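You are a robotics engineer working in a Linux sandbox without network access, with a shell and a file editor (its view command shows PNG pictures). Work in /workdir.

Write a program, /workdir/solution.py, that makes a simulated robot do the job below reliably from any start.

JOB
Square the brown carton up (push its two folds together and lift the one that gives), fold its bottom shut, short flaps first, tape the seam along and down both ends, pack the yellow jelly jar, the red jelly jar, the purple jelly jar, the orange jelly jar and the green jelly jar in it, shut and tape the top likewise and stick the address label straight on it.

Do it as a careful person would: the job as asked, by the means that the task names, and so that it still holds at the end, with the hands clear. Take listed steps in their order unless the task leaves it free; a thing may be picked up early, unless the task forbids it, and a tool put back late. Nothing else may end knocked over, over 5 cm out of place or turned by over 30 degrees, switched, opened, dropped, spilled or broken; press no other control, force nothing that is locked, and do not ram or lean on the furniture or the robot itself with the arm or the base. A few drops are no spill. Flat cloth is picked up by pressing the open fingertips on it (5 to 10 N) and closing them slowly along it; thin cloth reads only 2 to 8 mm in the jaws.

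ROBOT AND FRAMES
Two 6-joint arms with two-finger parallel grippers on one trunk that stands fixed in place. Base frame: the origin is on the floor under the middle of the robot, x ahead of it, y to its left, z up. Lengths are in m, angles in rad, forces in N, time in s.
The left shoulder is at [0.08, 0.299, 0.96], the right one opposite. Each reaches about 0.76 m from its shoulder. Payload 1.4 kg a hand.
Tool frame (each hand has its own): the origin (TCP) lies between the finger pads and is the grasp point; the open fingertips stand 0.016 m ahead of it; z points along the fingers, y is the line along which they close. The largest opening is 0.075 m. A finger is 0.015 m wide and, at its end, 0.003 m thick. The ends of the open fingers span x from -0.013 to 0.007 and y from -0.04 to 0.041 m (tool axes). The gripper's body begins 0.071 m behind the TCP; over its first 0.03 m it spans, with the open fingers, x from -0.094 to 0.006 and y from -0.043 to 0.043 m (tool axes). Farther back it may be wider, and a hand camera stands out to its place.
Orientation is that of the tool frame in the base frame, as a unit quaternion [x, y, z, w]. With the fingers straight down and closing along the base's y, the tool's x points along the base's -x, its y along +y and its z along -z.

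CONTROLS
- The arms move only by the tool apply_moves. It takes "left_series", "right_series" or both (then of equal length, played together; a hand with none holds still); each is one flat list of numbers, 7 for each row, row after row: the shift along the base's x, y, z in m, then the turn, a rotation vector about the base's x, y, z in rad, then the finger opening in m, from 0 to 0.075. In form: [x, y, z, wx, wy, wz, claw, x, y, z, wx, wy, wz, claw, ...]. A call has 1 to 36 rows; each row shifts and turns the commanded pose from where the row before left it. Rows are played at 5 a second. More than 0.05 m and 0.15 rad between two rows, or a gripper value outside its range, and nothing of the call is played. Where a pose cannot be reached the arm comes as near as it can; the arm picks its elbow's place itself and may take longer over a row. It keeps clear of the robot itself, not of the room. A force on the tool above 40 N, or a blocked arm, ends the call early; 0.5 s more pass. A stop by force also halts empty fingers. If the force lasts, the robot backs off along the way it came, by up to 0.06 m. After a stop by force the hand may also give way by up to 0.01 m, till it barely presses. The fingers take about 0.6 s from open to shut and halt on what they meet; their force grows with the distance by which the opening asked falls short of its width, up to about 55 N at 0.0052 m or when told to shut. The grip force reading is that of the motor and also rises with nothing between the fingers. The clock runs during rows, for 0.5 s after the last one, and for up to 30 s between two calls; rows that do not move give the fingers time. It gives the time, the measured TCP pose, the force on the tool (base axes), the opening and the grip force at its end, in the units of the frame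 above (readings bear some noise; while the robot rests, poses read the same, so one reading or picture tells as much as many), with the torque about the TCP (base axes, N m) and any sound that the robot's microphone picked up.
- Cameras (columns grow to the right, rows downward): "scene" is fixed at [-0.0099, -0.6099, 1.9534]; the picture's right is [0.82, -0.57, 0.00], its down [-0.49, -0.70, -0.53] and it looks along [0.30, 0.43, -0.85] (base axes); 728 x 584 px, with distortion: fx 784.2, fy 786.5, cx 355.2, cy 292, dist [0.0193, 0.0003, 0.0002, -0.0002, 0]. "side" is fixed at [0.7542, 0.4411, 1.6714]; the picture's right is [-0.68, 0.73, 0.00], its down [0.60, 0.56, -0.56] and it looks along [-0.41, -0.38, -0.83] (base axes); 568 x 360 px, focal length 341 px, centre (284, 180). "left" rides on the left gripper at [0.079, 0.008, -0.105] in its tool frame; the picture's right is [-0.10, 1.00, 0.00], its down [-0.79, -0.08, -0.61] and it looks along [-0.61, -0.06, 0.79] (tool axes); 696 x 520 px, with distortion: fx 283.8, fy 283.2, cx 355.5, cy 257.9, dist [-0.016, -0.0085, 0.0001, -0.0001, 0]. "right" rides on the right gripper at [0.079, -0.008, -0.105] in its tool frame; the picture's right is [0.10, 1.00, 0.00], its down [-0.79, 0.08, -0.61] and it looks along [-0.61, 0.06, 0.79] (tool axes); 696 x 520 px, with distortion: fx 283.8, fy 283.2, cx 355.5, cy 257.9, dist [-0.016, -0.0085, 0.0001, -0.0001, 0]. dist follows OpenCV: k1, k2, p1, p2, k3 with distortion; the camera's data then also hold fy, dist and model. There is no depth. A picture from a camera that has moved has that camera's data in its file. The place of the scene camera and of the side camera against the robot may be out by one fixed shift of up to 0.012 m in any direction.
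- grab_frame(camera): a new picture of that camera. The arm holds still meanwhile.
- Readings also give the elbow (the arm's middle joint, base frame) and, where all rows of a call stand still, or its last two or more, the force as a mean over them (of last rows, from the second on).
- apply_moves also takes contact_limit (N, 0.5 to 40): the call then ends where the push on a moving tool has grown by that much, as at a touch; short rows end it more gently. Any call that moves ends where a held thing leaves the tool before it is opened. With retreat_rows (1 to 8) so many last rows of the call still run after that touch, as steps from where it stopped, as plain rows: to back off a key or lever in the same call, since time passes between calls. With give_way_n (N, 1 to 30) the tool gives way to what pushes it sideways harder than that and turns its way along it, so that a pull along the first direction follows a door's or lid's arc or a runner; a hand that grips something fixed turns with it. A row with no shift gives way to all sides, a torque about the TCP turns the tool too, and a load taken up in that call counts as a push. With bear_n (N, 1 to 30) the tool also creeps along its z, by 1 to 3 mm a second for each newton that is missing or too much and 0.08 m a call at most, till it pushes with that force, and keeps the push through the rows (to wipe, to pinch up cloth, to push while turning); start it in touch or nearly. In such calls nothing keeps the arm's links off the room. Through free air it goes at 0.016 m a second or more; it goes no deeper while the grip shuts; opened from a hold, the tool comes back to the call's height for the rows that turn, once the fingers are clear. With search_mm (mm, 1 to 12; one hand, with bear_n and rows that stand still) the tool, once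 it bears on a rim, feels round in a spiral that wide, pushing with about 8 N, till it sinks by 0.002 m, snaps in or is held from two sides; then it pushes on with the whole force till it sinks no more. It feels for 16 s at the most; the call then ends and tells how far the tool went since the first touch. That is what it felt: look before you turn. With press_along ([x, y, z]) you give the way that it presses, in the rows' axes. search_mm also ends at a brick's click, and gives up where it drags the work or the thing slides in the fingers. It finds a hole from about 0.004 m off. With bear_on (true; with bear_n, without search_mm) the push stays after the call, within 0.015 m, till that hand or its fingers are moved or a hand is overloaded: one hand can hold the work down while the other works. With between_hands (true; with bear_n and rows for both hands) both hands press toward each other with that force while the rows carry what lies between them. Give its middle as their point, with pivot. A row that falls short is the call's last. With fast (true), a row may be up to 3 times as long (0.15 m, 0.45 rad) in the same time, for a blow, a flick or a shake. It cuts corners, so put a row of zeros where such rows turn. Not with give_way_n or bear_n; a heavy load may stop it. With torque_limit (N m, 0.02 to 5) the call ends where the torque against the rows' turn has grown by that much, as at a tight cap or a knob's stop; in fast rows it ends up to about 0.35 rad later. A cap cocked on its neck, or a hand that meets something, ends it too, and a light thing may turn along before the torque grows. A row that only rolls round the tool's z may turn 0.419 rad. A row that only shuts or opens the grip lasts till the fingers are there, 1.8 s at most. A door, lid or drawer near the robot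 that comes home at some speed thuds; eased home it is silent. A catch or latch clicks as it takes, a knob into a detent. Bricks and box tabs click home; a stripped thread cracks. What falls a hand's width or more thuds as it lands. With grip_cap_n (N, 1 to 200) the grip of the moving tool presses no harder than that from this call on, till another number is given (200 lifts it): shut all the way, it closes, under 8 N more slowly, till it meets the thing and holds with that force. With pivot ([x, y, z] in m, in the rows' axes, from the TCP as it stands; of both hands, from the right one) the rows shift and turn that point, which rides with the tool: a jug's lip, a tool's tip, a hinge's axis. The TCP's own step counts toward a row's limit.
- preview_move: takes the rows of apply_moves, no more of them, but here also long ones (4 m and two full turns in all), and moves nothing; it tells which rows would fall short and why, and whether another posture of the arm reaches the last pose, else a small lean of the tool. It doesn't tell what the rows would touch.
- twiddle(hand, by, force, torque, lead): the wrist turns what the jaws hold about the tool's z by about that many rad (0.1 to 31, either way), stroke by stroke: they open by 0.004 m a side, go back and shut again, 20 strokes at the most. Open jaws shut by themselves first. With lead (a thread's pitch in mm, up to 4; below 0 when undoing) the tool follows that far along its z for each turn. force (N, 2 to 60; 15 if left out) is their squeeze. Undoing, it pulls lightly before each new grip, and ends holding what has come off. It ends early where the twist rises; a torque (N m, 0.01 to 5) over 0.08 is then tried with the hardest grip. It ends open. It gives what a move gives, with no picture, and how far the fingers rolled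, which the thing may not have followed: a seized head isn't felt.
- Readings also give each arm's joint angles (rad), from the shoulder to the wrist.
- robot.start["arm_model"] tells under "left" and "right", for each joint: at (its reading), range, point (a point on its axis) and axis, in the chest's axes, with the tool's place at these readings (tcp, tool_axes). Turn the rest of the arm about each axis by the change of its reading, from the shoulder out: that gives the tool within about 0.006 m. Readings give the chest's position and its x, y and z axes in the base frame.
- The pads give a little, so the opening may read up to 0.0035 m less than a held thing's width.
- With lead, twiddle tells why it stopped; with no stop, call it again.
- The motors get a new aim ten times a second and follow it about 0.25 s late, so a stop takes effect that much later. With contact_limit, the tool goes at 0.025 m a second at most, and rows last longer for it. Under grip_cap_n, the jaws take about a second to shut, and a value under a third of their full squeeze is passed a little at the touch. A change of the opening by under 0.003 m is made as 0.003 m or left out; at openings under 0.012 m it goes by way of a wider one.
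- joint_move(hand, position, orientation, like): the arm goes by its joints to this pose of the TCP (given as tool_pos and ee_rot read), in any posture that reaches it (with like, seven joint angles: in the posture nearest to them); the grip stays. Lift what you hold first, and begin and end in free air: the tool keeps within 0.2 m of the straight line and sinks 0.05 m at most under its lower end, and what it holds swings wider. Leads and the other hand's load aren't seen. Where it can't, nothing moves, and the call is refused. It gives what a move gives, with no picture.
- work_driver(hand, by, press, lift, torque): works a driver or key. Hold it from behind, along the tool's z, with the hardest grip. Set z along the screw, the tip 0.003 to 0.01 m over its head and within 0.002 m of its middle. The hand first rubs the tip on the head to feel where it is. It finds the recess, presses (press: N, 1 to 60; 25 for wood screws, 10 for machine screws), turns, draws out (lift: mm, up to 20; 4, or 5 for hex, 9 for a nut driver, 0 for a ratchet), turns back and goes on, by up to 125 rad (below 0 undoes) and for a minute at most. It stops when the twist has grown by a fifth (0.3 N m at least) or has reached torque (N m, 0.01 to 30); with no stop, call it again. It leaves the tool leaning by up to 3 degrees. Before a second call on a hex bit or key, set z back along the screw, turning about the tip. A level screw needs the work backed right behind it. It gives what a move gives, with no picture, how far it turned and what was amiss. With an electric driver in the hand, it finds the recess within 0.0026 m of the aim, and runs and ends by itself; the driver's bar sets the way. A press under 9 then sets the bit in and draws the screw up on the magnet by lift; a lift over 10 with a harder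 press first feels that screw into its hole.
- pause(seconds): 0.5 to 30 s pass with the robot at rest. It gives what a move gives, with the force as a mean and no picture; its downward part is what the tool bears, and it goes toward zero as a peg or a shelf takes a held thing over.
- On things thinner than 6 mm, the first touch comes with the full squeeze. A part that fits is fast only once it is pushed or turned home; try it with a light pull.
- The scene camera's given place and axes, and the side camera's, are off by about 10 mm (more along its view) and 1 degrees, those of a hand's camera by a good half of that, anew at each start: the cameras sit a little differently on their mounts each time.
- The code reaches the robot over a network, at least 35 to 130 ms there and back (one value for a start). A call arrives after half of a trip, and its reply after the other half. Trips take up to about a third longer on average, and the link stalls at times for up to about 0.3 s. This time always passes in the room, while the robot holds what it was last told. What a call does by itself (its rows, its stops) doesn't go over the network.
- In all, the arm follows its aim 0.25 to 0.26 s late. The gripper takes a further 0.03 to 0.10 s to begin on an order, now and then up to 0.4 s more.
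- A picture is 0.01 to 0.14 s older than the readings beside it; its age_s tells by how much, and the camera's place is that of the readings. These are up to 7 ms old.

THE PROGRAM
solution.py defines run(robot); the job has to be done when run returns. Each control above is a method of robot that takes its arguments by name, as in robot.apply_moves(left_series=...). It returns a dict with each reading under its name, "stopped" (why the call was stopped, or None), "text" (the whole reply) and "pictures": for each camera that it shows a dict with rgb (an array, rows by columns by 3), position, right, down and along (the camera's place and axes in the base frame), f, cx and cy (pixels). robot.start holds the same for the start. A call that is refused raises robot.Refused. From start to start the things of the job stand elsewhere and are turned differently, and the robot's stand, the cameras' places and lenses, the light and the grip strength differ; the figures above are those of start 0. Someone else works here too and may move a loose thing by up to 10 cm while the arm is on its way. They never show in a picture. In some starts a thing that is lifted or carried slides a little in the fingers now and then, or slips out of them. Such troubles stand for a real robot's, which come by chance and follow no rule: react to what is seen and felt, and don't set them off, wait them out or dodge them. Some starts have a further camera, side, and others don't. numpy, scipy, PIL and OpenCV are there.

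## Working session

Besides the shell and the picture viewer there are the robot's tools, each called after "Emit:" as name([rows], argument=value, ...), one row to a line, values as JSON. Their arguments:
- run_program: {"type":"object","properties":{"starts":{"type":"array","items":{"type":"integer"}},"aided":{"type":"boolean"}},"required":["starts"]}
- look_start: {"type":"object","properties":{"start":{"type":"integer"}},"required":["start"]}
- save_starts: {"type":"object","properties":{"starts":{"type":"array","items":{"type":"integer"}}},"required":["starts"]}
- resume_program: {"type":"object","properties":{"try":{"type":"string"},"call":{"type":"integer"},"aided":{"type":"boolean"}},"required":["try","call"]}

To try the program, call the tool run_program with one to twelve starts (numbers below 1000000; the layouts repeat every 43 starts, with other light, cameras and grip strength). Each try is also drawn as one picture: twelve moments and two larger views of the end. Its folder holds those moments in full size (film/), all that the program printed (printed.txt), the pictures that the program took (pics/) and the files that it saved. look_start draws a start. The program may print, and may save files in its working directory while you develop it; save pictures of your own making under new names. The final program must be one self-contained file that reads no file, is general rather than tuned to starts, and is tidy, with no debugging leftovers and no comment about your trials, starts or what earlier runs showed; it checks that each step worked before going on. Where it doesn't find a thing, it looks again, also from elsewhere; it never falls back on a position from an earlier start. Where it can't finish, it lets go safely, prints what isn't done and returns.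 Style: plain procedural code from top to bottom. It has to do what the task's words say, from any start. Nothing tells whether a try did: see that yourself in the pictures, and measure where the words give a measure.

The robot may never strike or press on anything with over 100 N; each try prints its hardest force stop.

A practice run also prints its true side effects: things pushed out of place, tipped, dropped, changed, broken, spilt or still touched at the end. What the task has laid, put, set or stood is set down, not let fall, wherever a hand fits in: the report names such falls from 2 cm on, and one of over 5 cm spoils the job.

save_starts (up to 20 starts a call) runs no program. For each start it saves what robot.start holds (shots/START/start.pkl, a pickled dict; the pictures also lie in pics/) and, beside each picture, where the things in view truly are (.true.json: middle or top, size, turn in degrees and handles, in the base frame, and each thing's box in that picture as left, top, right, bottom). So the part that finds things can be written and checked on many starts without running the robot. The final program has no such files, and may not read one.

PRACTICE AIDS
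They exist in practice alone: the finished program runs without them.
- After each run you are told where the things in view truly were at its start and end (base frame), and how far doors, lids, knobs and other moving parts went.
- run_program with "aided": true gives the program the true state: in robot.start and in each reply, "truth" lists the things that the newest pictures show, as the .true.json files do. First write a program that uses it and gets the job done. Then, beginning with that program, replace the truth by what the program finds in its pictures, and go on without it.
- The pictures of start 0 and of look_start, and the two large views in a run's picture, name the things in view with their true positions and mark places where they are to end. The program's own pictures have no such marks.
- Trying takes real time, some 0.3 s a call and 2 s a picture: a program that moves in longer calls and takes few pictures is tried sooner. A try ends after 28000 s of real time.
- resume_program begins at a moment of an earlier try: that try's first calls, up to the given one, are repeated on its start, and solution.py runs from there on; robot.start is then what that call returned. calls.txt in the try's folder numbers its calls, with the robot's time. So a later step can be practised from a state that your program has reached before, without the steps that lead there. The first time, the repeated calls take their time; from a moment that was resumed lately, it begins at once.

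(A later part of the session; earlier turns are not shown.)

```bash
cd /workdir && cat src/c_room.py src/d_carton.py src/e_see.py src/h_look.py
```

```text
# ---------------------------------------------------------------- keeping clear
# The arms are balls (x, y, z, radius); everything else is boxes (middle, axes, half sizes).

def balls(*rows):
    return np.array(rows, float).reshape(-1, 4)


UPPER_BALLS = balls(*[(0, 0, z, 0.045) for z in (0.09, 0.15, 0.21, 0.264)])
FORE_BALLS = balls(*[(x, 0, 0.06, 0.036) for x in (0.03, 0.08, 0.13, 0.18)])
WRIST_BALLS = balls((0, 0.015, 0, 0.04), (0, -0.015, 0, 0.04), (0.03, 0, 0.06, 0.03), (WRIST, 0, 0.07, 0.04))
LINK_BALLS = len(UPPER_BALLS) + len(FORE_BALLS) + len(WRIST_BALLS)
PALM_BALLS = balls(*[(x, y, -0.058, 0.02) for x in (-0.01, -0.044, -0.078) for y in (-0.028, 0.028)],
                   *[(-0.044, 0, z, 0.036) for z in (-0.09, -0.125, -0.16, -0.185)],
                   (0.015, 0, -0.112, 0.012), (0.045, 0, -0.112, 0.012), (0.085, 0.01, -0.112, 0.024), (0.085, -0.01, -0.112, 0.024))
FINGER_BALLS = balls((0, 0.002, 0.011, 0.006), *[(x, 0.006, -0.004, 0.008) for x in (0.001, -0.014, -0.029)],
                     *[(x, 0.01, -0.022, 0.012) for x in (-0.003, -0.027, -0.05)],
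                     *[(x, 0.015, -0.039, 0.016) for x in (-0.007, -0.04, -0.074)])
ROBOT_BOXES = [(vec(0, 0, 0.76), np.eye(3), vec(0.158, 0.41, 0.108)), (vec(-0.02, 0, 1.1), np.eye(3), vec(0.1, 0.12, 0.3))]


def placed(group, p, R):
    return np.column_stack([group[:, :3] @ R.T + p, group[:, 3]])


def arm_balls(hand, q, claw):
    finger = FINGER_BALLS + (0, claw / 2, 0, 0)
    tool = np.vstack([PALM_BALLS, finger, finger * (1, -1, 1, 1), S.held[hand]])
    return np.vstack([placed(g, *frame) for g, frame in zip((UPPER_BALLS, FORE_BALLS, WRIST_BALLS, tool), links(hand, q))])


def pose_balls(hand, waypoint):
    return arm_balls(hand, inverse(hand, *waypoint[:2])[0], waypoint[2])


def gaps(group, boxes, others=balls()):
    """For each ball, its distance from the nearest box or other ball."""
    gap = np.full(group.shape[:-1], 1.0)
    for middle, axes, half in boxes:
        out = abs((group[..., :3] - middle) @ axes) - half
        gap = np.minimum(gap, np.linalg.norm(np.maximum(out, 0), axis=-1) + np.minimum(out.max(-1), 0))
    if len(others):
        apart = cdist(group[..., :3].reshape(-1, 3), others[:, :3]) - others[:, 3]
        gap = np.minimum(gap, apart.min(1).reshape(gap.shape))
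    return gap - group[..., 3]


def slab(top, beyond=-1.0):
    return vec(beyond + 1, 0, top - 0.5), np.eye(3), vec(1, 2, 0.5)


def other_arm(hand):
    """Its links count as thicker than they are, as the robot keeps them well apart."""
    group = pose_balls(OTHER[hand], S.aim[OTHER[hand]])
    group[:LINK_BALLS, 3] += 0.025
    return group


def steps_between(corners, step):
    return np.vstack([np.linspace(a, b, 2 + int(abs(b - a).max() / step))[1:] for a, b in zip(corners, corners[1:])])


def route(hand, goal):
    """Joint angles of a short way to the goal on which every part of the arm keeps or gains room."""
    def sweep(way):
        """The arm's balls along a way, and their room from the arm's own base and from each group of obstacles."""
        swept = np.array([arm_balls(hand, q, claw) for q in way])
        ahead = np.einsum("nbi,in->nb", swept[..., :2] - ARM_BASE[hand][:2], [np.cos(way[:, 0]), np.sin(way[:, 0])])
        from_base = np.where(np.arange(swept.shape[1]) < LINK_BALLS, 1, ahead - swept[..., 3] - 0.052)
        return swept[..., :3], np.array([from_base, *(gaps(swept, *group) for group in groups)])

    def cost(vias):
        corners = np.vstack([ends[0], vias, ends[1]])
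        swept, room = sweep(steps_between(corners, 0.09))
        away = np.linalg.norm(swept[:, None] - at_ends, axis=3)
        need = np.minimum(0.03, (room_at_ends[:, None] - 0.006 + 0.15 * away).min(2))
        return np.maximum(need - room, 0).max((1, 2)).sum(), abs(np.diff(corners, axis=0)).max(1).sum()

    claw = max(goal[2], S.aim[hand][2])
    ends = np.array([inverse(hand, *w[:2])[0] for w in (S.aim[hand], goal)])
    groups = [([slab(S.table + CLUTTER, 0.26), slab(S.table + 0.3, BACK)], balls()), (ROBOT_BOXES, balls()),
              (carton_boxes(), balls()), ([], other_arm(hand))]
    at_ends, room_at_ends = sweep(ends)
    low, high = limits(hand, 0.15) + S.errors[hand][:6]
    best = np.linspace(*ends, 4)[1:3]
    lack, length = cost(best)
    chance = np.random.default_rng(int(S.reply["time_s"]))
    for attempt in range(1500):
        if (attempt == 0 or attempt > 40) and lack < (0.001 if attempt < 500 else 0.008):
            break
        change = chance.normal(0, chance.choice([0.04, 0.12, 0.35]), (2, 6)) * chance.integers(0, 2, (2, 6))
        trial = np.clip(best + (change[0] if attempt % 3 == 0 else change), low, high)
        result = cost(trial)
        if 100 * result[0] + result[1] < 100 * lack + length:
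            best, (lack, length) = trial, result
    if lack > 0.012:
        raise Trouble(f"no free way for the {hand} arm")
    return np.vstack([ends[0], best, ends[1]])


def travel(hand, goal, speed=0.25):
    """Takes the hand through free air to a pose."""
    if hand in S.adrift:
        S.adrift.discard(hand)
        command_anew(hand, *aim_here(hand))
    way = steps_between(route(hand, reachable(hand, goal)), 0.12)
    S.trim[hand] = np.zeros(6)
    claws = np.where(np.arange(len(way)) < len(way) // 2, max(goal[2], S.aim[hand][2]), goal[2])
    move(hand, *[(*forward(hand, q), claw, NO_PUSH) for q, claw in zip(way, claws)], speed=speed)


# ---------------------------------------------------------------- the carton's shape
# Its frame: u along the seam, w across it, z out of the opening that is worked on, origin in that opening's middle.
# Flaps, in this order: at -u, +u (the short ones), -w, +w (the long ones); they stand at 0 and lie shut at 90 degrees.

HALF_LENGTH, HALF_WIDTH, WALL, FLAP, CARD = 0.11, 0.075, 0.101, 0.076, 0.0035
CLUTTER, BACK = 0.075, 0.7
LYING, STANDING = 90, 0


def carton(x, y, table, yaw, skew, flaps, stance, under):
    """The carton at rest on the table, with its walls and flaps as boxes."""
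    across = vec(np.cos(rad(skew)), np.sin(rad(skew)), 0)
    aslant = vec(across[1], -across[0], 0)
    parts = []
    for k, (to, along, half, out) in enumerate([(-HALF_LENGTH * EX, across, HALF_WIDTH, -aslant), (HALF_LENGTH * EX, across, HALF_WIDTH, aslant),
                                                (-HALF_WIDTH * across, EX, HALF_LENGTH, -EY), (HALF_WIDTH * across, EX, HALF_LENGTH, EY)]):
        sunk = CARD * (k < 2)
        parts.append((to + out * CARD / 2 - EZ * WALL / 2, (along, EZ, out), (half, WALL / 2 - sunk)))
        for up, a, hinge in ((EZ, rad(flaps[k]), 0), (-EZ, rad(under), WALL)):
            lies, face = up * np.cos(a) - out * np.sin(a), out * np.cos(a) + up * np.sin(a)
            parts.append((to - EZ * hinge - up * sunk + face * CARD / 2 + lies * FLAP / 2, (along, lies, face), (half - 0.003, FLAP / 2)))
    axes = rot_z(rad(yaw)) @ rot_x(rad(stance))
    height = CARD + (HALF_WIDTH * across[1] if stance == LYING else WALL + (FLAP - CARD) * (under < 45))
    middle = vec(x, y, table + height)
    boxes = [(middle + axes @ m, axes @ np.array(A).T, vec(*half, CARD / 2)) for m, A, half in parts]
    return SimpleNamespace(middle=middle, axes=axes, table=table, yaw=yaw, skew=skew, flaps=np.array(flaps, float),
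                           stance=stance, under=under, boxes=boxes)


def body(box):
    return box.middle - box.axes[:, 2] * WALL / 2


def carton_boxes():
    return S.box.boxes if S.box else []


# ---------------------------------------------------------------- seeing

def project(view, points):
    """Pixels of points, and which of them the picture shows beside the arms."""
    local = (points - view["place"]) @ view["axes"]
    xy = local[..., :2] / np.maximum(local[..., 2:], 0.02)
    K, dist = lens(view)
    r2 = np.minimum((xy * xy).sum(-1, keepdims=True), 3)
    pixels = xy * (1 + dist[0] * r2 + dist[1] * r2 * r2) * (K[0, 0], K[1, 1]) + K[:2, 2]
    index = np.clip(pixels + 0.5, 0, np.array(view["free"].shape[::-1]) - 1).astype(int)
    return pixels, view["free"][index[..., 1], index[..., 0]] & (local[..., 2] > 0.03)


def free_pixels(view):
    """Where neither the arms nor the picture's border are in the way."""
    free = np.zeros(view["rgb"].shape[:2], np.uint8)
    free[4:-4, 4:-4] = 1
    around = np.vstack([np.eye(3), -np.eye(3), CORNERS / np.sqrt(3)])
    outlines = [project(dict(view, free=free), ball[:3] + around * (ball[3] * 1.1 + 0.002))[0] for ball in view["arms"]
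                if (ball[:3] - view["place"]) @ view["axes"][:, 2] > ball[3] + 0.02]
    if view["hand"] in HANDS:
        errors = S.errors[view["hand"]]
        tool = dict(view, place=view["mount"][0] + errors[6:9], axes=turn(errors[9:]) @ view["mount"][1], free=free)
        inner, outer = view["claw"] / 2 - 0.003, view["claw"] / 2 + 0.004
        finger = np.array([(0.009, inner, 0.017), (0.009, outer + 0.002, 0.017), (-0.012, inner, 0.017), (-0.09, inner, -0.04),
                           (-0.09, outer + 0.03, -0.04), (0.01, outer + 0.032, -0.038), (0.01, inner, -0.05), (0.01, outer + 0.03, -0.055)])
        palm = np.array([(x, y, z) for x in (-0.094, 0.01) for y in (-0.055, 0.055) for z in (-0.04, -0.085)])
        outlines += [project(tool, part)[0] for part in (finger, finger * (1, -1, 1), palm)]
    for outline in outlines:
        cv2.fillConvexPoly(free, cv2.convexHull(outline.astype(np.int32)), 0)
    return free > 0


def sample(image, pixels):
    flat = pixels.reshape(-1, pixels.shape[-2], 2).astype(np.float32)
    return cv2.remap(image, flat, None, cv2.INTER_LINEAR).reshape(pixels.shape[:-1] + image.shape[2:])


def grid(low, high, z, step):
    x, y = np.meshgrid(np.arange(low[0], high[0], step), np.arange(low[1], high[1], step), indexing="ij")
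    return np.stack([x, y, np.full_like(x, z)], -1)


def consensus(views, points):
    """For each point the median colour over the views that show it; zero where none does."""
    layers, count = np.zeros((len(views), *points.shape), np.float32), 0
    for view, layer in zip(views, layers):
        pixels, shown = project(view, points)
        layer[:] = np.where(shown[..., None], sample(view["smooth"], pixels), np.inf)
        count = count + shown[None, ..., None]
    layers.sort(axis=0)
    middle = np.take_along_axis(layers, np.maximum(count - 1, 0) // 2, 0) + np.take_along_axis(layers, count // 2, 0)
    return np.where(count > 0, middle / 2, 0)[0]


# An outline is a set of points on edges, the edges' directions, and boxes that can hide them.

CORNERS = np.array([(a, b, c) for a in (-1, 1) for b in (-1, 1) for c in (-1, 1)], float)
ALONG_EDGE = np.array([-0.75, -0.45, -0.15, 0.15, 0.45, 0.75])
EDGE_POINTS = np.array([np.roll([t, a, b], k) for k in range(3) for a in (-1, 1) for b in (-1, 1) for t in ALONG_EDGE])
EDGE_WAYS = np.repeat(np.eye(3), 4 * len(ALONG_EDGE), axis=0)


def box_edges(boxes, sides=2):
    count = 4 * len(ALONG_EDGE) * sides
    return (np.vstack([m + (EDGE_POINTS[:count] * half) @ A.T for m, A, half in boxes]),
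            np.vstack([EDGE_WAYS[:count] @ A.T for _, A, _ in boxes]))


def circle(middle, radius, count=24):
    a = np.linspace(0, 2 * np.pi, count, endpoint=False)
    return middle + radius * np.column_stack([np.cos(a), np.sin(a), 0 * a]), np.column_stack([-np.sin(a), np.cos(a), 0 * a])


def drum(middle, radius, half_height):
    """Boxes that fill an upright cylinder."""
    return [(middle, rot_z(a), vec(0.92 * radius, 0.38 * radius, half_height)) for a in np.arange(4) * np.pi / 4]


def outline_at(p, R, edges, boxes):
    return np.vstack([e[0] for e in edges]) @ R.T + p, np.vstack([e[1] for e in edges]) @ R.T, boxes_at(p, R, boxes)


def boxes_at(p, R, boxes):
    return [(p + R @ middle, R @ axes, half) for middle, axes, half in boxes]


def hidden(points, eye, boxes):
    out = np.zeros(len(points), bool)
    for middle, axes, half in boxes:
        start, way = (points - middle) @ axes, (eye - points) @ axes + 1e-9
        a, b = (0.0003 - half - start) / way, (half - 0.0003 - start) / way
        out |= np.maximum(np.minimum(a, b).max(1), 0) < np.minimum(np.maximum(a, b).min(1), 1)
    return out


def across_edges(view, outline, reach):
    """The outline's visible points: which they are, their pixels, the normals there, and how much edge lies along these."""
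    points, ways, boxes = outline
    pixels, shown = project(view, points)
    along = project(view, points + 0.001 * ways)[0] - pixels
    length = np.linalg.norm(along, axis=1, keepdims=True)
    keep = np.flatnonzero(shown & (length[:, 0] > 0.15) & ~hidden(points, view["place"], boxes))
    along = along[keep] / length[keep]
    normal = along[:, ::-1] * (1, -1)
    if not len(keep):
        return keep, pixels[keep], normal, np.zeros((0, 2 * reach + 1))
    line = pixels[keep, None] + np.arange(-reach - 1, reach + 2)[:, None] * normal[:, None]
    colours = np.array([sample(view["smooth"], line + t * along[:, None]) for t in (-4, -2, 0, 2, 4)])
    steps = colours[:, :, 2:] - colours[:, :, :-2]
    strength = np.maximum(np.linalg.norm(steps.mean(0), axis=2) - np.linalg.norm(steps.std(0), axis=2), 0)
    index = np.clip(line[:, 1:-1], 0, np.array(view["free"].shape[::-1]) - 1).astype(int)
    return keep, pixels[keep], normal, strength * view["free"][index[..., 1], index[..., 0]]


def support(views, outline, tolerance=1.5):
    """Which points lie on an edge in the pictures (0 to 1), summed over the views, and in how many they are visible."""
    found, visible = np.zeros((2, len(outline[0])))
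    reach = int(2 * tolerance) + 1
    for view in views:
        keep, _, _, strength = across_edges(view, outline, reach + 1)
        found[keep] += (edge_peaks(strength) * np.exp(-0.5 * (np.arange(-reach, reach + 1) / tolerance) ** 2)).max(1, initial=0)
        visible[keep] += 1
    return found, visible


def edge_peaks(strength):
    inner = strength[:, 1:-1]
    return inner ** 2 / (inner ** 2 + 36) * (inner >= np.maximum(strength[:, :-2], strength[:, 2:]))


def agreement(views, outline, tolerance=1.5):
    found, visible = support(views, outline, tolerance)
    return found.sum() / (visible.sum() + 5)


def fit_edges(views, shape, x, spread, scales=(4, 3, 3, 2, 1.5, 1.2)):
    """Tunes the numbers x, each about as far as its spread, till shape(x) lies on the pictures' edges."""
    x0, spread = np.array(x, float), np.array(spread, float)
    z = np.zeros(len(x0))
    for scale in scales:
        outline = shape(x0 + z * spread)
        moved = np.array([shape(x0 + (z + 0.01 * d) * spread)[0] for d in np.eye(len(z))])
        reach = int(2.5 * scale) + 1
        offsets, slopes, peaks = np.arange(-reach, reach + 1), [], []
        for view in views:
            keep, pixels, normal, strength = across_edges(view, outline, reach + 1)
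            slopes.append(np.einsum("kni,ni->nk", project(view, moved[:, keep])[0] - pixels, normal) / 0.01)
            peaks.append(edge_peaks(strength))
        slopes, peaks, change = np.vstack(slopes), np.vstack(peaks), np.zeros(len(z))
        for _ in range(4):
            weight = peaks * np.exp(-0.5 * ((offsets - (slopes @ change)[:, None]) / scale) ** 2)
            weight /= (weight.sum(1, keepdims=True) + 0.25) * (scale + 2) ** 2
            change = np.linalg.solve(slopes.T @ (slopes * weight.sum(1, keepdims=True)) + np.eye(len(z)), slopes.T @ (weight @ offsets) - z)
        z += change
    return x0 + z * spread, agreement(views, shape(x0 + z * spread))


def best_matches(layers, points, pattern, yaws, count):
    """Slides and turns a pattern (for each top-down layer, rows of x, y and weight); gives x, y, yaw and score of its best places."""
    step = points[1, 0, 0] - points[0, 0, 0]
    size = int(max(np.hypot(*rows[:, :2].T).max() for rows in pattern) / step) + 2
    best, best_yaw = np.full((2, *points.shape[:2]), -1.0)
    for yaw in yaws:
        score = 0
        for layer, rows in zip(layers, pattern):
            kernel = np.zeros((2 * size + 1, 2 * size + 1), np.float32)
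            np.add.at(kernel, tuple(np.round(rows[:, :2] @ rot_z(rad(yaw))[:2, :2].T / step).astype(int).T + size), rows[:, 2])
            score = score + cv2.filter2D(layer.astype(np.float32), -1, kernel, borderType=cv2.BORDER_CONSTANT)
        best_yaw[score > best], best = yaw, np.maximum(best, score)
    peaks = np.dstack([points[..., :2], best_yaw, best])[best == ndimage.maximum_filter(best, 7)]
    return peaks[np.argsort(-peaks[:, 3])[:count]]


# ---------------------------------------------------------------- looking

CAMERAS, USUAL_TABLE, LEAST_TABLE = (LEFT, RIGHT, SCENE), 0.735, {LEFT: 0.41, RIGHT: 0.55}


def rest_pose(hand, aside=0.28):
    """Out of the way, with the camera on the working place."""
    return vec(0.28, aside * SIDE[hand], S.table + 0.27), pointing(-45 * SIDE[hand], 22)


def rest(*hands, aside=0.28):
    for hand in hands:
        travel(hand, pose(hand, *rest_pose(hand, aside), 0.0 if S.grip[hand] else WIDE))


def look_around():
    """Pictures from many sides, taken with the hands that hold nothing."""
    views = []
    for hand in (h for h in HANDS if not busy(h)):
        for entry in SURVEY[1:7]:
            if spare(hand, [survey_pose(hand, *entry)], carton_boxes(), other_arm(hand)) >= 1:
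                with suppress(Trouble):
                    travel(hand, survey_pose(hand, *entry))
                    views.append(look(hand))
        rest(hand)
    return views + [look(SCENE)]


def survey():
    S.table = USUAL_TABLE
    views = calibrate()
    for _ in range(2):
        S.box = S.box or find_flat_carton(views, S.table, 0.01)
        S.table = S.box.table if S.box else S.table
        for name in (GUN, LABEL, "green", "purple", "red", "yellow", "orange"):
            found = S.things.get(name) or find_thing(views, name)
            if found:
                S.things[name] = found
        missing = [called(name) for name in (GUN, LABEL, *JARS) if name not in S.things] + ["carton"] * (not S.box)
        if not missing:
            break
        views += [v for v in look_around() if v["hand"] in HANDS]
    else:
        raise Trouble("not found: " + ", ".join(missing))
    S.reach = {h: max(LEAST_TABLE[h], *(SIDE[h] * S.things[name].p[1] for name in JARS)) for h in HANDS}
    rest(*HANDS)
    place_scene_camera(look(SCENE))


def other_stances(box):
    """How the carton may have come to rest instead, as long as it is empty."""
    if box.skew < 25 or any(S.packed.values()):
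        return []
    taped = box.under > 45 or S.tape_holds
    shapes = [(0, LYING, 90 * taped), (0, STANDING, 90 * taped)] + [(90, STANDING, 0)] * taped
    return [carton(*(body(box) - rot_z(rad(box.yaw))[:, 1] * WALL / 2 * (stance == LYING))[:2], box.table, box.yaw, box.skew, [flaps] * 4, stance, under)
            for flaps, stance, under in shapes if (stance, under) != (box.stance, box.under)]


def see_carton(place=0.008, yaw=3, skew=0, flaps=0, cameras=CAMERAS):
    """Brings what is known of the carton up to date; tells how far it is from where it was thought to be."""
    def moved():
        return np.linalg.norm(box.middle - S.box.middle) + 0.1 * abs(rad(box.yaw - S.box.yaw))

    expect(table=S.table)
    S.views = [look(c) for c in cameras]
    box, score = follow_carton(S.views, S.box, place, yaw, skew, flaps)
    if score < 0.42:
        S.views = [look(c) for c in CAMERAS]
        box, score = max([(box, score)] + [follow_carton(S.views, guess, 0.05, 15, 2 * skew, 2 * np.asarray(flaps))
                                           for guess in [S.box, *other_stances(S.box)]], key=lambda fit: fit[1])
    if score < (0.33 if moved() < 0.025 else 0.42):
        raise Trouble("the carton is not to be seen")
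    distance, S.box = moved(), box
    return distance


def expect(**changes):
    """Notes what a step should have done to the carton."""
    box = S.box
    S.box = carton(**{**dict(x=box.middle[0], y=box.middle[1], table=box.table, yaw=box.yaw, skew=box.skew, flaps=box.flaps,
                             stance=box.stance, under=box.under), **changes})
```

```bash
cd /workdir && cat src/f_find.py src/l_tape.py
```

```text
# ---------------------------------------------------------------- finding the things

TABLE_LOW, TABLE_HIGH = (0.2, -0.8), (0.8, 0.72)
# Rows of hue, its tolerance, least and most saturation, least and most brightness; glare makes a lid pale.
COLOURS = {"yellow": [(48, 9, 0.5, 1.2, 0.35, 1.2)], "red": [(-2, 15, 0.3, 1.2, 0.15, 1.2), (-2, 8, 0.15, 1.2, 0.6, 1.2)],
           "purple": [(-62, 48, 0.15, 1.2, 0.08, 0.75)], "orange": [(27, 9, 0.53, 1.2, 0.4, 1.2), (23, 8, 0.15, 1.2, 0.75, 1.2)],
           "green": [(95, 30, 0.2, 1.2, 0.15, 1.2)], "brown": [(37, 20, 0.14, 0.65, 0.3, 1.2)],
           "white": [(0, 400, -1, 0.17, 0.55, 1.2)], "dark": [(0, 400, -1, 1.2, -1, 0.42)]}


def colour_match(rgb, name):
    h, s, v = cv2.split(cv2.cvtColor(rgb / 255, cv2.COLOR_RGB2HSV))
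    margins = [[(tolerance - abs((h - hue + 180) % 360 - 180)) / 4, (s - pale) / 0.1, (vivid - s) / 0.1, (v - dim) / 0.1, (bright - v) / 0.1]
               for hue, tolerance, pale, vivid, dim, bright in COLOURS[name]]
    return np.clip(0.5 + np.min(margins, axis=1).max(0), 0, 1)


def overlooking(views, points):
    return [view for view in views if view["place"][2] > points[..., 2].max() + 0.04]


def colour_layer(views, points, name):
    """How many of the views that show each point from above give it that colour, as a share."""
    total, count = np.zeros(points.shape[:-1]), 0.3
    for view in overlooking(views, points):
        pixels, shown = project(view, points)
        total, count = total + shown * colour_match(sample(view["smooth"], pixels), name), count + shown
    return total / count


def edge_layer(views, points):
    """How much of an edge the views agree on at each point, from 0 to 1."""
    top = consensus(overlooking(views, points), points)
    slope = np.linalg.norm([ndimage.gaussian_filter(top, (0.8, 0.8, 0), order=o) for o in ((1, 0, 0), (0, 1, 0))], axis=(0, 3))
    return ndimage.gaussian_filter(slope ** 2 / (slope ** 2 + 4), 0.8)


def weighted(points, total):
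    return np.column_stack([points[:, :2], np.full(len(points), total / len(points))])


def patch(x0, x1, y0, y1):
    return grid((x0 + 0.001, y0 + 0.001), (x1, y1), 0, 0.002).reshape(-1, 3)


def ring(x, y, inner, outer):
    points = patch(-outer, outer, -outer, outer)
    distance = np.linalg.norm(points, axis=1)
    return points[(distance >= inner) & (distance <= outer)] + (x, y, 0)


def window(near, z):
    return grid(*((TABLE_LOW, TABLE_HIGH) if near is None else (near[:2] - 0.3, near[:2] + 0.3)), z, 0.002)


# The tape gun's frame: origin in the roller's middle, x away from the handle, y toward the roll, z along the roller.
# A jar's origin is in its foot; a fallen one's is in its middle, with x toward the lid.
# The label's origin is in its middle, with x toward the feeder's back.
GUN, LABEL, JARS = "tape gun", "address label", ("yellow", "red", "purple", "orange", "green")
FALLEN = {name: "fallen " + name for name in JARS}
ROLL, HANDLE = vec(-0.102, 0.0596, 0), (vec(-0.226, 0.0335, 0), np.eye(3), vec(0.063, 0.009, 0.0145))
JAR_RADIUS, JAR_HEIGHT, LABEL_HALF = 0.025, 0.065, vec(0.057, 0.038, 0)


def kind(height, edges, boxes, layer, patterns, yaws, spread, nudges=()):
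    """How a thing lies on the table, its edges and body, and the colours that it shows from above at the layer's height."""
    return SimpleNamespace(height=height, edges=edges, boxes=boxes, layer=layer, patterns=patterns, yaws=yaws, spread=spread, nudges=nudges)


JAR_EDGES = [circle(EZ * JAR_HEIGHT, 0.0234), circle(EZ * 0.0525, 0.0234), circle(EZ * 0.002, 0.0245)]
JAR_BODY = drum(EZ * JAR_HEIGHT / 2, 0.024, JAR_HEIGHT / 2)
FEEDER_RIM = np.vstack([patch(-0.025, 0.075, 0.042, 0.056), patch(-0.025, 0.075, -0.056, -0.042), patch(0.062, 0.078, -0.042, 0.042)])
KINDS = {name: kind(0, JAR_EDGES, JAR_BODY, 0.064,
                    {name: [weighted(ring(0, 0, 0, 0.023), 0.8), weighted(ring(0, 0, 0.028, 0.038), -0.55)],
                     "edge": [weighted(ring(0, 0, 0.021, 0.026), 0.6), weighted(ring(0, 0, 0, 0.016), -0.6)]}, [0], (0.005, 0.005, 0.001, 0.01))
         for name in JARS}
ON_ITS_SIDE = outline_at(-JAR_HEIGHT / 2 * EX, rot_y(np.pi / 2), JAR_EDGES, JAR_BODY)
KINDS.update({FALLEN[name]: kind(JAR_RADIUS, [ON_ITS_SIDE[:2]], ON_ITS_SIDE[2], JAR_RADIUS,
                                 {name: [weighted(patch(-0.032, 0.032, -0.024, 0.024), 1), weighted(ring(0, 0, 0.045, 0.055), -0.6)]},
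                                 np.arange(0, 180, 15), (0.006, 0.006, 0.001, 10), [(0 * EX, a) for a in range(30, 360, 30)]) for name in JARS})
KINDS[GUN] = kind(0.029, [circle(ROLL + s * 0.025 * EZ, r, n) for s in (-1, 1) for r, n in ((0.053, 36), (0.0366, 24))]
                  + [circle(s * 0.025 * EZ, 0.011, 12) for s in (-1, 1)] + [box_edges([HANDLE], 3)],
                  [HANDLE] + drum(ROLL, 0.053, 0.025) + drum(0 * EZ, 0.011, 0.025), 0.05,
                  {"red": [weighted(ring(*ROLL[:2], 0, 0.034), 0.5), weighted(ring(*ROLL[:2], 0.04, 0.05), -0.4),
                           weighted(patch(-0.28, -0.17, 0.024, 0.042), 0.5), weighted(patch(-0.28, -0.17, -0.001, 0.011), -0.2),
                           weighted(patch(-0.28, -0.17, 0.055, 0.067), -0.2)]}, np.arange(-60, 61, 2), (0.01, 0.01, 0.002, 3),
                  [(ROLL - rot_z(rad(a)) @ ROLL, a) for a in (-8, -4, 4, 8)])
KINDS[LABEL] = kind(0.075, [box_edges([(0 * EZ, np.eye(3), LABEL_HALF)])], [(vec(0.026, 0, -0.039), np.eye(3), vec(0.059, 0.06, 0.036))], 0.075,
                    {"white": [weighted(patch(-0.055, 0.055, -0.036, 0.036), 0.6), weighted(FEEDER_RIM, -0.3)], "dark": [weighted(FEEDER_RIM, 0.4)]},
                    np.arange(-70, 71, 2), (0.01, 0.01, 0.002, 3), [(0.006 * d, 0) for d in (EX, -EX, EY, -EY)])


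def thing(name, p, R, score=0):
    overhang = [(0 * EZ, np.eye(3), LABEL_HALF + 0.003)] * (name == LABEL)
    return SimpleNamespace(p=p, R=R, score=score, boxes=boxes_at(p, R, KINDS[name].boxes + overhang))


def thing_outline(name, p, R):
    points, ways, boxes = outline_at(p, R, KINDS[name].edges, KINDS[name].boxes)
    return points, ways, boxes + (S.box.boxes if S.box and S.box.skew > 10 else [])


def lid_bonus(views, name, p):
    """A little for a lid at this place that has the jar's colour; much below zero if it has another jar's colour or place."""
    if room_round(p, thing_boxes(name)) < -0.02:
        return -1
    shares = {jar: colour_layer(views, (p + ring(0, 0, 0, 0.018) + JAR_HEIGHT * EZ)[None], jar).mean() for jar in JARS}
    lead = shares.pop(name) - max(shares.values())
    return min(0.15 * lead, 1.5 * (lead + 0.1))


def fit_thing(views, name, p, yaw):
    """How well the thing fits the pictures near this place, and where it does so best."""
    sort = KINDS[name]
    x, score = fit_edges(views, lambda v: thing_outline(name, v[:3], rot_z(rad(v[3]))), [*p[:2], S.table + sort.height, yaw], sort.spread)
    return score + (name in JARS and lid_bonus(views, name, x[:3])), x[:3], x[3]


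def find_thing(views, name, last=None):
    """The thing where it stands on the table, or None; glare may hide its colour, so its last place is tried by its edges too."""
    sort, near = KINDS[name], last and last.p
    points = window(near, S.table + sort.layer)
    layers = [colour_layer(views, points, what) if what in COLOURS else edge_layer(views, points) for what in sort.patterns]
    vacant = gaps(np.dstack([points[..., :2], points[..., 2] * 0 + S.table + 0.03, points[..., 2] * 0]), thing_boxes(name)) > 0.004
    pattern = [np.vstack(rows) for rows in sort.patterns.values()]
    peaks = best_matches([layer * vacant * (points[..., 0] < BACK + 0.05) for layer in layers], points, pattern, sort.yaws, 30)

    def fit(p, yaw, rough):
        score, p, yaw = fit_thing(views, name, p, yaw)
        return score + 0.5 * (rough - 0.4), p, yaw, rough

    fits = [fit(peak[:2], *peak[2:]) for peak in peaks[:5]] + ([fit(last.p, yaw_of(last.R), 0.6 if name in JARS else 0.35)] if last else [])
    if not last and max(f[0] for f in fits) < 0.7:
        fits += [fit(peak[:2], *peak[2:]) for peak in peaks[5:]]
    _, p, yaw, rough = best = max(fits, key=lambda f: f[0])
    score, p, yaw, _ = max([best] + [fit(p + rot_z(rad(yaw)) @ by, yaw + a, rough) for by, a in sort.nudges], key=lambda f: f[0])
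    note(name, round(score, 2), round(rough, 2))
    if last and name in FALLEN.values():
        yaw += 180 * ((rot_z(rad(yaw))[:, 0] @ last.R[:, 0]) < 0)
    return thing(name, p, rot_z(rad(yaw)), score) if score - 0.5 * max(rough - 0.4, 0) > 0.45 else None


def carton_outline(box):
    return *box_edges(box.boxes), box.boxes


def numbers(box):
    return vec(*box.middle[:2], box.table, box.yaw, box.skew, *box.flaps)


def remade(box, x):
    return carton(*x[:5], x[5:], box.stance, box.under)


def fit_carton(views, box, spread):
    x, score = fit_edges(views, lambda v: carton_outline(remade(box, v)), numbers(box), spread)
    return remade(box, x), score


def find_flat_carton(views, table, table_spread):
    edges, _, boxes = carton_outline(carton(0, 0, 0, 0, 2, [0] * 4, LYING, 0))
    lines = edges[~hidden(edges, EZ, boxes)]
    pattern = [np.vstack([weighted(lines, 1), weighted(np.vstack([lines + 0.009 * c for c in CORNERS[::2]]), -1)]),
               weighted(patch(-0.185, 0.185, -0.125, 0.125), 0.6)]
    points = window(None, table + 0.009)
    layers = [edge_layer(views, points), colour_layer(views, points, "brown")]
    fits = [fit_carton(views, carton(x, y, table, yaw, 2, [0] * 4, LYING, 0), [0.01, 0.01, table_spread, 2] + [0.1] * 5)
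            for x, y, yaw, _ in best_matches(layers, points, pattern, np.arange(-150, -29, 1.5), 3)]
    box, score = max(fits, key=lambda fit: fit[1])
    note("flat", round(score, 2))
    return box if score > 0.45 else None


def place_scene_camera(view):
    """Learns the fixed camera's errors from the edges of the things that the hands' cameras have found."""
    parts = [carton_outline(S.box)] + [thing_outline(name, t.p, t.R) for name, t in S.things.items()]
    points, ways, boxes = np.vstack([p[0] for p in parts]), np.vstack([p[1] for p in parts]), [b for p in parts for b in p[2]]
    shown = ~hidden(points, view["place"], boxes)
    points, ways, middle = points[shown] - view["place"], ways[shown], S.box.middle - view["place"]

    def seen_as(x):
        """x: the camera's shift, then its turn beyond that which keeps it on the carton."""
        Q = turn(x[3:] - np.cross(middle, x[:3]) / (middle @ middle))
        return view["place"] + (points - x[:3]) @ Q, ways @ Q, [], Q

    trials = [np.r_[0, 0, 0, view["axes"] @ (a, b, 0)] for a in np.arange(-0.04, 0.041, 0.005) for b in np.arange(-0.04, 0.041, 0.005)]
    trials.sort(key=lambda x: -agreement([view], seen_as(x)[:3], 3))
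    x, score = max((fit_edges([view], lambda v: seen_as(v)[:3], x, [0.02] * 6, (5, 4, 3, 3, 2, 2, 1.5, 1.2)) for x in trials[:6]), key=lambda fit: fit[1])
    S.errors[SCENE] = np.r_[x[:3], rotvec(seen_as(x)[3])]
    note("scene", round(score, 2), S.errors[SCENE])


def shrunk(view, by):
    smooth, free = (cv2.resize(a.astype(np.float32), None, fx=1 / by, fy=1 / by, interpolation=cv2.INTER_AREA) for a in (view["smooth"], view["free"]))
    return dict(view, smooth=smooth, free=free > 0.99, f=view["f"] / by, fy=view.get("fy", view["f"]) / by,
                cx=(view["cx"] + 0.5) / by - 0.5, cy=(view["cy"] + 0.5) / by - 0.5)


def follow_carton(views, box, place, yaw, skew, flaps):
    """The carton that the pictures show near the expected one, given how far each of its measures may be off."""
    spread = vec(place, place, 0.0015 if box.stance == LYING else 0.0002, yaw, skew, *np.broadcast_to(flaps, 4)) + 1e-4
    rough = [shrunk(v, 3) if v["hand"] in HANDS else v for v in views]

    def worth(x, pictures, tolerance):
        return agreement(pictures, carton_outline(remade(box, x)), tolerance) - 0.002 * (((x - numbers(box)) / spread) ** 2).sum()

    def fit(x, pictures, scales):
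        return fit_edges(pictures, lambda v: carton_outline(remade(box, v)), x, np.minimum(spread, [0.01, 0.01, 1, 3, 4, 5, 5, 5, 5]), scales)[0]

    def with_best_flaps(x, pictures):
        for k in 5 + np.flatnonzero(spread[5:] > 2):
            trials = [np.r_[x[:k], a, x[k + 1:]] for a in numbers(box)[k] + np.arange(-2.5 * spread[k], 2.5 * spread[k], 3) if -20 < a < 109]
            x = max([x] + trials, key=lambda t: worth(t, pictures, 1.5))
        return x

    starts = numbers(box) + spread * np.random.default_rng(0).normal(size=(int(20 + 6000 * place), 9)) * vec(1, 1, 0, 1, 1, 0, 0, 0, 0)
    starts = sorted([numbers(box), *starts], key=lambda x: -worth(x, rough, 4))[:8]
    starts = sorted((fit(x, rough, (4, 3, 2, 1.5)) for x in starts), key=lambda x: -worth(x, rough, 1.5))[:3]
    fits = [fit(fit(with_best_flaps(x, rough), rough, (2, 1.5)), views, (3, 2, 1.5, 1.2)) for x in starts]
    x = max(fits, key=lambda t: worth(t, views, 1.5))
    return remade(box, x), agreement(views, carton_outline(remade(box, x)))


# ---------------------------------------------------------------- taping

GUN_GRIPS = {RIGHT: (vec(-0.196, 0.0335, 0.003), pointing(0, 30)), LEFT: (vec(-0.239, 0.0335, 0.005), tool_axes(rot_y(rad(10)) @ EZ, EX))}
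HANDOVER_AXES = rot_z(rad(46)) @ rot_y(rad(20)) @ rot_x(rad(89))
HANDOVER = vec(0.32, 0.14, 1.182) - HANDOVER_AXES @ (-0.22, 0.0335, 0), HANDOVER_AXES
ROLLER, LEG, TAPE_FORCE, DROOP = 0.012, 0.042, 5.5, 1.0
TOP, HOLDING_FORCE, STEADYING = CARD + ROLLER, 11, pointing(180, 40)
END, LEAN = {RIGHT: 1.0, LEFT: -1.0}, {RIGHT: 28, LEFT: 23}
# How far the roller sinks as it meets the wall, and creeps inward as it comes down on the seam.
SINK, CREEP = {RIGHT: 0.005, LEFT: 0.0}, {RIGHT: 0.007, LEFT: 0.0}
END_VIEW = {RIGHT: (0.13, 0.01, 0.07, pointing(185, 30)), LEFT: (-0.14, 0.02, 0.06, pointing(60, 35))}


def gun_grip(hand, p, R, claw):
    return p + R @ GUN_GRIPS[hand][0], R @ GUN_GRIPS[hand][1], claw, NO_PUSH


def holds_gun(hand):
    return holds(hand, 0.015, 0.03)


def check_gun(hand):
    if not holds_gun(hand):
        raise Trouble(f"the {hand} hand has no hold of the tape gun")


def hold_gun(hand, p, R, droop=0.0):
    """The pads turn the handle flush with them; held level, the gun then droops between them."""
    place, axes = where(hand)
    gripped = (place - p) @ R * (1, 0, 1) + HANDLE[0] * EY
    R = turn(np.cross(R[:, 1], axes[:, 1] * np.sign(R[:, 1] @ axes[:, 1]))) @ R @ rot_y(rad(droop))
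    hold(hand, GUN, place - R @ gripped, R)


def see_gun(hand):
    """Learns from the other cameras' last pictures how the gun has settled in the hand."""
    def settled(x):
        Q = R @ rot_y(rad(x[0])) @ R.T
        return place + Q @ (p - place) + R @ x[1:], Q @ R

    (p, R), place, S.held[hand] = held_pose(hand), where(hand)[0], balls()
    views = [look(view["hand"], view) for view in S.views if view["hand"] != hand]
    fits = [fit_edges(views, lambda x: thing_outline(GUN, *settled(x)), [a, 0, 0, 0], [3, 0.004, 0.002, 0.002]) for a in range(-9, 10, 3)]
    x, score = max(fits, key=lambda fit: fit[1] - 0.0003 * fit[0][0] ** 2)
    note("gun", round(score, 2), x * (1, 1000, 1000, 1000), herr(GUN, p, R), herr(GUN, *settled(x)))
    hold(hand, GUN, *settled(x * (score > 0.45)))


def take_gun():
    goal = approach(RIGHT, GUN, lambda gun: gun_grip(RIGHT, gun.p, gun.R, 0.055), 0.06)
    gun = S.things[GUN]
    move(RIGHT, backed(goal, 0.04), goal, speed=0.06)
    settle(RIGHT)
    close(RIGHT)
    check_gun(RIGHT)
    hold_gun(RIGHT, gun.p, gun.R, DROOP)
    S.gun_place = S.gun_place or gun
    move(RIGHT, bring(RIGHT, gun.p + 0.02 * EZ, gun.R), bring(RIGHT, gun.p + 0.09 * EZ, gun.R), speed=0.1)
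    check_gun(RIGHT)


def put_gun_back():
    if S.grip[LEFT]:
        hand_over(LEFT)
        rest(LEFT)
    if not S.grip[RIGHT]:
        return
    p, R = S.gun_place.p, S.gun_place.R
    hold_gun(RIGHT, *held_pose(RIGHT), 2 * DROOP)
    travel(RIGHT, bring(RIGHT, p + 0.07 * EZ, R))
    set_down(RIGHT, p, R, 0.05)
    move(RIGHT, backed(S.aim[RIGHT], 0.07), speed=0.1)


def hand_over(giver):
    taker, (p, R) = OTHER[giver], HANDOVER
    travel(giver, bring(giver, p - 0.015 * EZ, R))
    move(giver, bring(giver, p, R))
    check_gun(giver)
    travel(taker, backed(gun_grip(taker, p, R, 0.06), 0.07))
    move(taker, gun_grip(taker, *held_pose(giver), 0.06), speed=0.08)
    settle(taker)
    close(taker)
    check_gun(taker)
    hold_gun(taker, *held_pose(giver))
    unhold(giver)
    let_go = pose(giver, claw=0.06)
    move_both({taker: [S.aim[taker]] * 6 + [pose(taker, S.aim[taker][0] + 0.012 * EZ)],
               giver: [S.aim[giver]] * 2 + [let_go] * 3 + [backed(let_go, 0.08)]}, speed=0.1)
    check_gun(taker)


def gun_on_seam(hand, along, z, w=0.0, lean=0):
    """The roller on the seam, at this distance from the middle toward the hand's end; the handle leans back by lean more than usual."""
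    out, a = END[hand] * EX, rad(LEAN[hand] + lean)
    ahead = -(out * np.sin(a) + EZ * np.cos(a))
    axes = np.column_stack([ahead, np.cross(np.cross(out, EZ), ahead), np.cross(out, EZ)])
    return S.box.middle + S.box.axes @ (along * out + (0, w, z)), S.box.axes @ axes


def roller(hand, along, z, w=0.0, push=(0, 0), lean=0):
    return bring(hand, *gun_on_seam(hand, along, z, w, lean), S.box.axes @ (push[0] * END[hand], 0, push[1]))


def roll(hand, *path, speed=0.04):
    """Rolls while the other hand keeps the carton from sliding."""
    move_both(braced(hand, path), speed)
    check_gun(hand)
    note("roll", ((held_pose(hand)[0] - S.box.middle) @ S.box.axes * 1000).round(), herr(GUN, *held_pose(hand)), terr(S.box), S.reply.get("heard", ""))


def tape_end_wall(hand, higher):
    """Lays tape up the end wall; tells the roller's place across the seam at which tape was heard coming off, or None."""
    wall, foot = HALF_LENGTH + CARD + ROLLER, SINK[hand] - LEG
    for w in (0, -0.007, 0.007):
        move(hand, roller(hand, wall + 0.012, foot, w), speed=0.06)
        settle(hand, within=0.001, most=4)
        S.heard = ""
        roll(hand, roller(hand, wall - 0.006, foot, w), speed=0.03)
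        roll(hand, *[roller(hand, wall, z, w, (-TAPE_FORCE, 0)) for z in (foot, foot + 0.012)], speed=0.02)
        if "rip" in S.heard:
            S.heard, brim = "", SINK[hand] + higher
            roll(hand, *[roller(hand, wall, brim - z, w, (-f, 0)) for z, f in ((0.014, TAPE_FORCE), (0.006, 3), (0.003, 0))], speed=0.025)
            return w
        roll(hand, roller(hand, wall + 0.012, foot + 0.012, w))
    return None


def run_along(hand, w, *places):
    """Presses tape on the seam up to each of the places, steering against the roller's drift."""
    for along in places:
        p, R = S.aim[hand][:2]
        drift = np.clip((held_pose(hand)[0] - p - R @ S.grip[hand].p) @ S.box.axes[:, 1], -0.015, 0.015)
        roll(hand, roller(hand, along, TOP - 0.003, w - 0.7 * drift, (0, -TAPE_FORCE), 3), speed=0.03)


def lay_strip(hand, stop, closer, make_way=None):
    """Up the end wall, over the edge and along the seam to stop, where lifting the gun back cuts the tape; tells if it was laid in one piece.

    The tape tears if the roller skips too much round the edge, so it can be told to press closer to it.
    """
    w = tape_end_wall(hand, closer)
    if w is None:
        return False
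    roll(hand, *[roller(hand, *place, w) for place in ((0.128, 0.012), (0.116, 0.029), (0.094, 0.029))], speed=0.05)
    settle(hand, most=3)
    roll(hand, roller(hand, 0.094 + CREEP[hand] + closer, TOP - 0.008, w), speed=0.05)
    run_along(hand, w / 2, 0.094, 0.076)
    if make_way:
        make_way()
    torn, S.heard = "snap" in S.heard, ""
    run_along(hand, w / 2, *np.linspace(0.076, stop, 4)[1:])
    laid, torn = "rip" in S.heard, torn or "snap" in S.heard
    S.tape_holds |= laid
    roll(hand, roller(hand, stop, TOP - 0.003, w / 2, (0, -2), 12), roller(hand, stop, TOP + 0.015, w / 2, lean=16), speed=0.03)
    roll(hand, roller(hand, stop + 0.02, 0.06, lean=14), roller(hand, stop + 0.05, 0.12, lean=12), speed=0.08)
    return laid and not torn


def hover(hand):
    travel(hand, roller(hand, 0.16, 0.0))
    move(hand, roller(hand, 0.15, -LEG), speed=0.1)


def steady(u):
    """The right hand's open fingertips, on both sides of the seam, keep the carton in place."""
    move(RIGHT, at(u, 0, 0.014, STEADYING, 0.04), at(u, 0, 0.001, STEADYING, 0.04), speed=0.06)
    push_with(RIGHT, -HOLDING_FORCE * EZ)


def lift_off(hand, by=0.06):
    ease(hand)
    shift(hand, by * EZ, speed=0.08)


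def push_carton(hand, place, inward, R, claw, middle, yaw):
    """The fingertips push the shut carton at a place on a wall, and keep to it on the way to the new pose."""
    def pusher(share, off, up=0.0, press=0):
        base = frame(*blend(start, (middle, rot_z(rad(yaw))), share))
        return on(base, place - (0.004 + off) * inward + up * EZ, R, claw, press * inward)

    start = S.box.middle, S.box.axes
    travel(hand, pusher(0, 0.02, 0.04))
    move(hand, pusher(0, 0.012), pusher(0, 0), *[pusher(share, 0, 0, 2) for share in np.linspace(0.15, 1, 6)], speed=0.04)
    move(hand, pusher(1, 0.015), pusher(1, 0.02, 0.08), speed=0.08)
    expect(x=middle[0], y=middle[1], yaw=yaw)
    rest(hand)
    see_carton(0.012, 6)


def push_back(hand, place, inward, R, slack):
    """Pushes the carton straight toward the working place if it lies more than slack short of it."""
    way = S.box.axes @ inward
    short = (WORKING_PLACES[0][:2] - S.box.middle[:2]) @ way[:2]
    if short > slack and S.box.stance == STANDING and S.box.yaw > -135:
        note("back", hand, short)
        push_carton(hand, place, inward, R, 0.06, S.box.middle + (short - 0.01) * way, S.box.yaw)


def push_away():
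    push_back(LEFT, vec(0, -HALF_WIDTH - CARD, -0.055), EY, pointing(90, 40), 0.025)


def push_to_the_left():
    push_back(RIGHT, vec(HALF_LENGTH + CARD, 0, -0.04), -EX, STEADYING, 0.04)


def make_room():
    """Pushes the carton to the right if the feeder leaves the gun no room at its left end."""
    for _ in range(2):
        if room_for(placed(GUN_NOSE, *gun_on_seam(LEFT, 0.15, -LEG))) < 0.01 and S.box.middle[1] > -0.05:
            note("room")
            rest(RIGHT)
            push_carton(LEFT, vec(-HALF_LENGTH - CARD, -0.055, -0.018), EX, ACROSS_FLAT, 0.0, S.box.middle + (0.005, -0.055, 0), S.box.yaw)


def tape_right_half():
    """The left hand holds the flaps down meanwhile."""
    take_gun()
    for closer in (0, 0.004):
        hover(RIGHT)
        see_carton(0.003, 1)
        see_gun(RIGHT)
        if lay_strip(RIGHT, 0.012, closer):
            return
    raise Trouble("the tape was not laid in one piece")


def tape_left_half():
    """The left hand lays a strip from its end till it overlaps the first one; the right hand keeps the carton in place."""
    def make_way():
        lift_off(RIGHT, 0.014)
        steady(0.088)

    if not S.grip[LEFT]:
        make_room()
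        if not S.grip[RIGHT]:
            take_gun()
        hand_over(RIGHT)
    for closer in (0, 0.003):
        hover(LEFT)
        travel(RIGHT, at(0.025, 0, 0.05, STEADYING, 0.04))
        see_carton(0.005, 2)
        see_gun(LEFT)
        steady(0.025)
        whole = lay_strip(LEFT, -0.048, closer, make_way)
        lift_off(RIGHT)
        if whole:
            return
    raise Trouble("the tape was not laid in one piece")


def look_from(hand, u, w, z, R):
    travel(hand, at(u, w, z, R, WIDE))
    view = look(hand)
    rest(hand)
    return view


def tape_missing(hand):
    """Whether a place on this hand's half of the seam, or on its end wall, has neither more colour nor more gloss than the card beside it."""
    places = [(u, CARD + 0.001) for u in np.arange(0, 0.101, 0.02)] + [(HALF_LENGTH + CARD + 0.002, -z) for z in (0.012, 0.03)]
    slant = 1 / np.tan(rad(S.box.skew))
    points = np.array([[(END[hand] * u + slant * w, w, z) for w in (-0.045, -0.01, 0.01, 0.045)] for u, z in places]) @ S.box.axes.T + S.box.middle
    most = np.full(len(places), np.nan)
    for view in [look_from(hand, *END_VIEW[hand]), *S.views]:
        pixels, shown = project(view, points)
        shown &= ~hidden(points.reshape(-1, 3), view["place"], S.box.boxes).reshape(shown.shape)
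        colours = sample(view["smooth"], pixels) + 1
        vivid, bright = (x[:, 1:3].mean(1) - x[:, ::3].mean(1) for x in (1 - colours.min(2) / colours.max(2), np.log(colours.max(2))))
        clear = shown.all(1) & (np.linalg.norm(pixels[:, 0] - pixels[:, 3], axis=1) > 25)
        most = np.fmax(most, np.where(clear, abs(vivid) + bright.clip(0), np.nan))
    note("tape", hand, (most * 100).round())
    return (most < 0.06).any()
```

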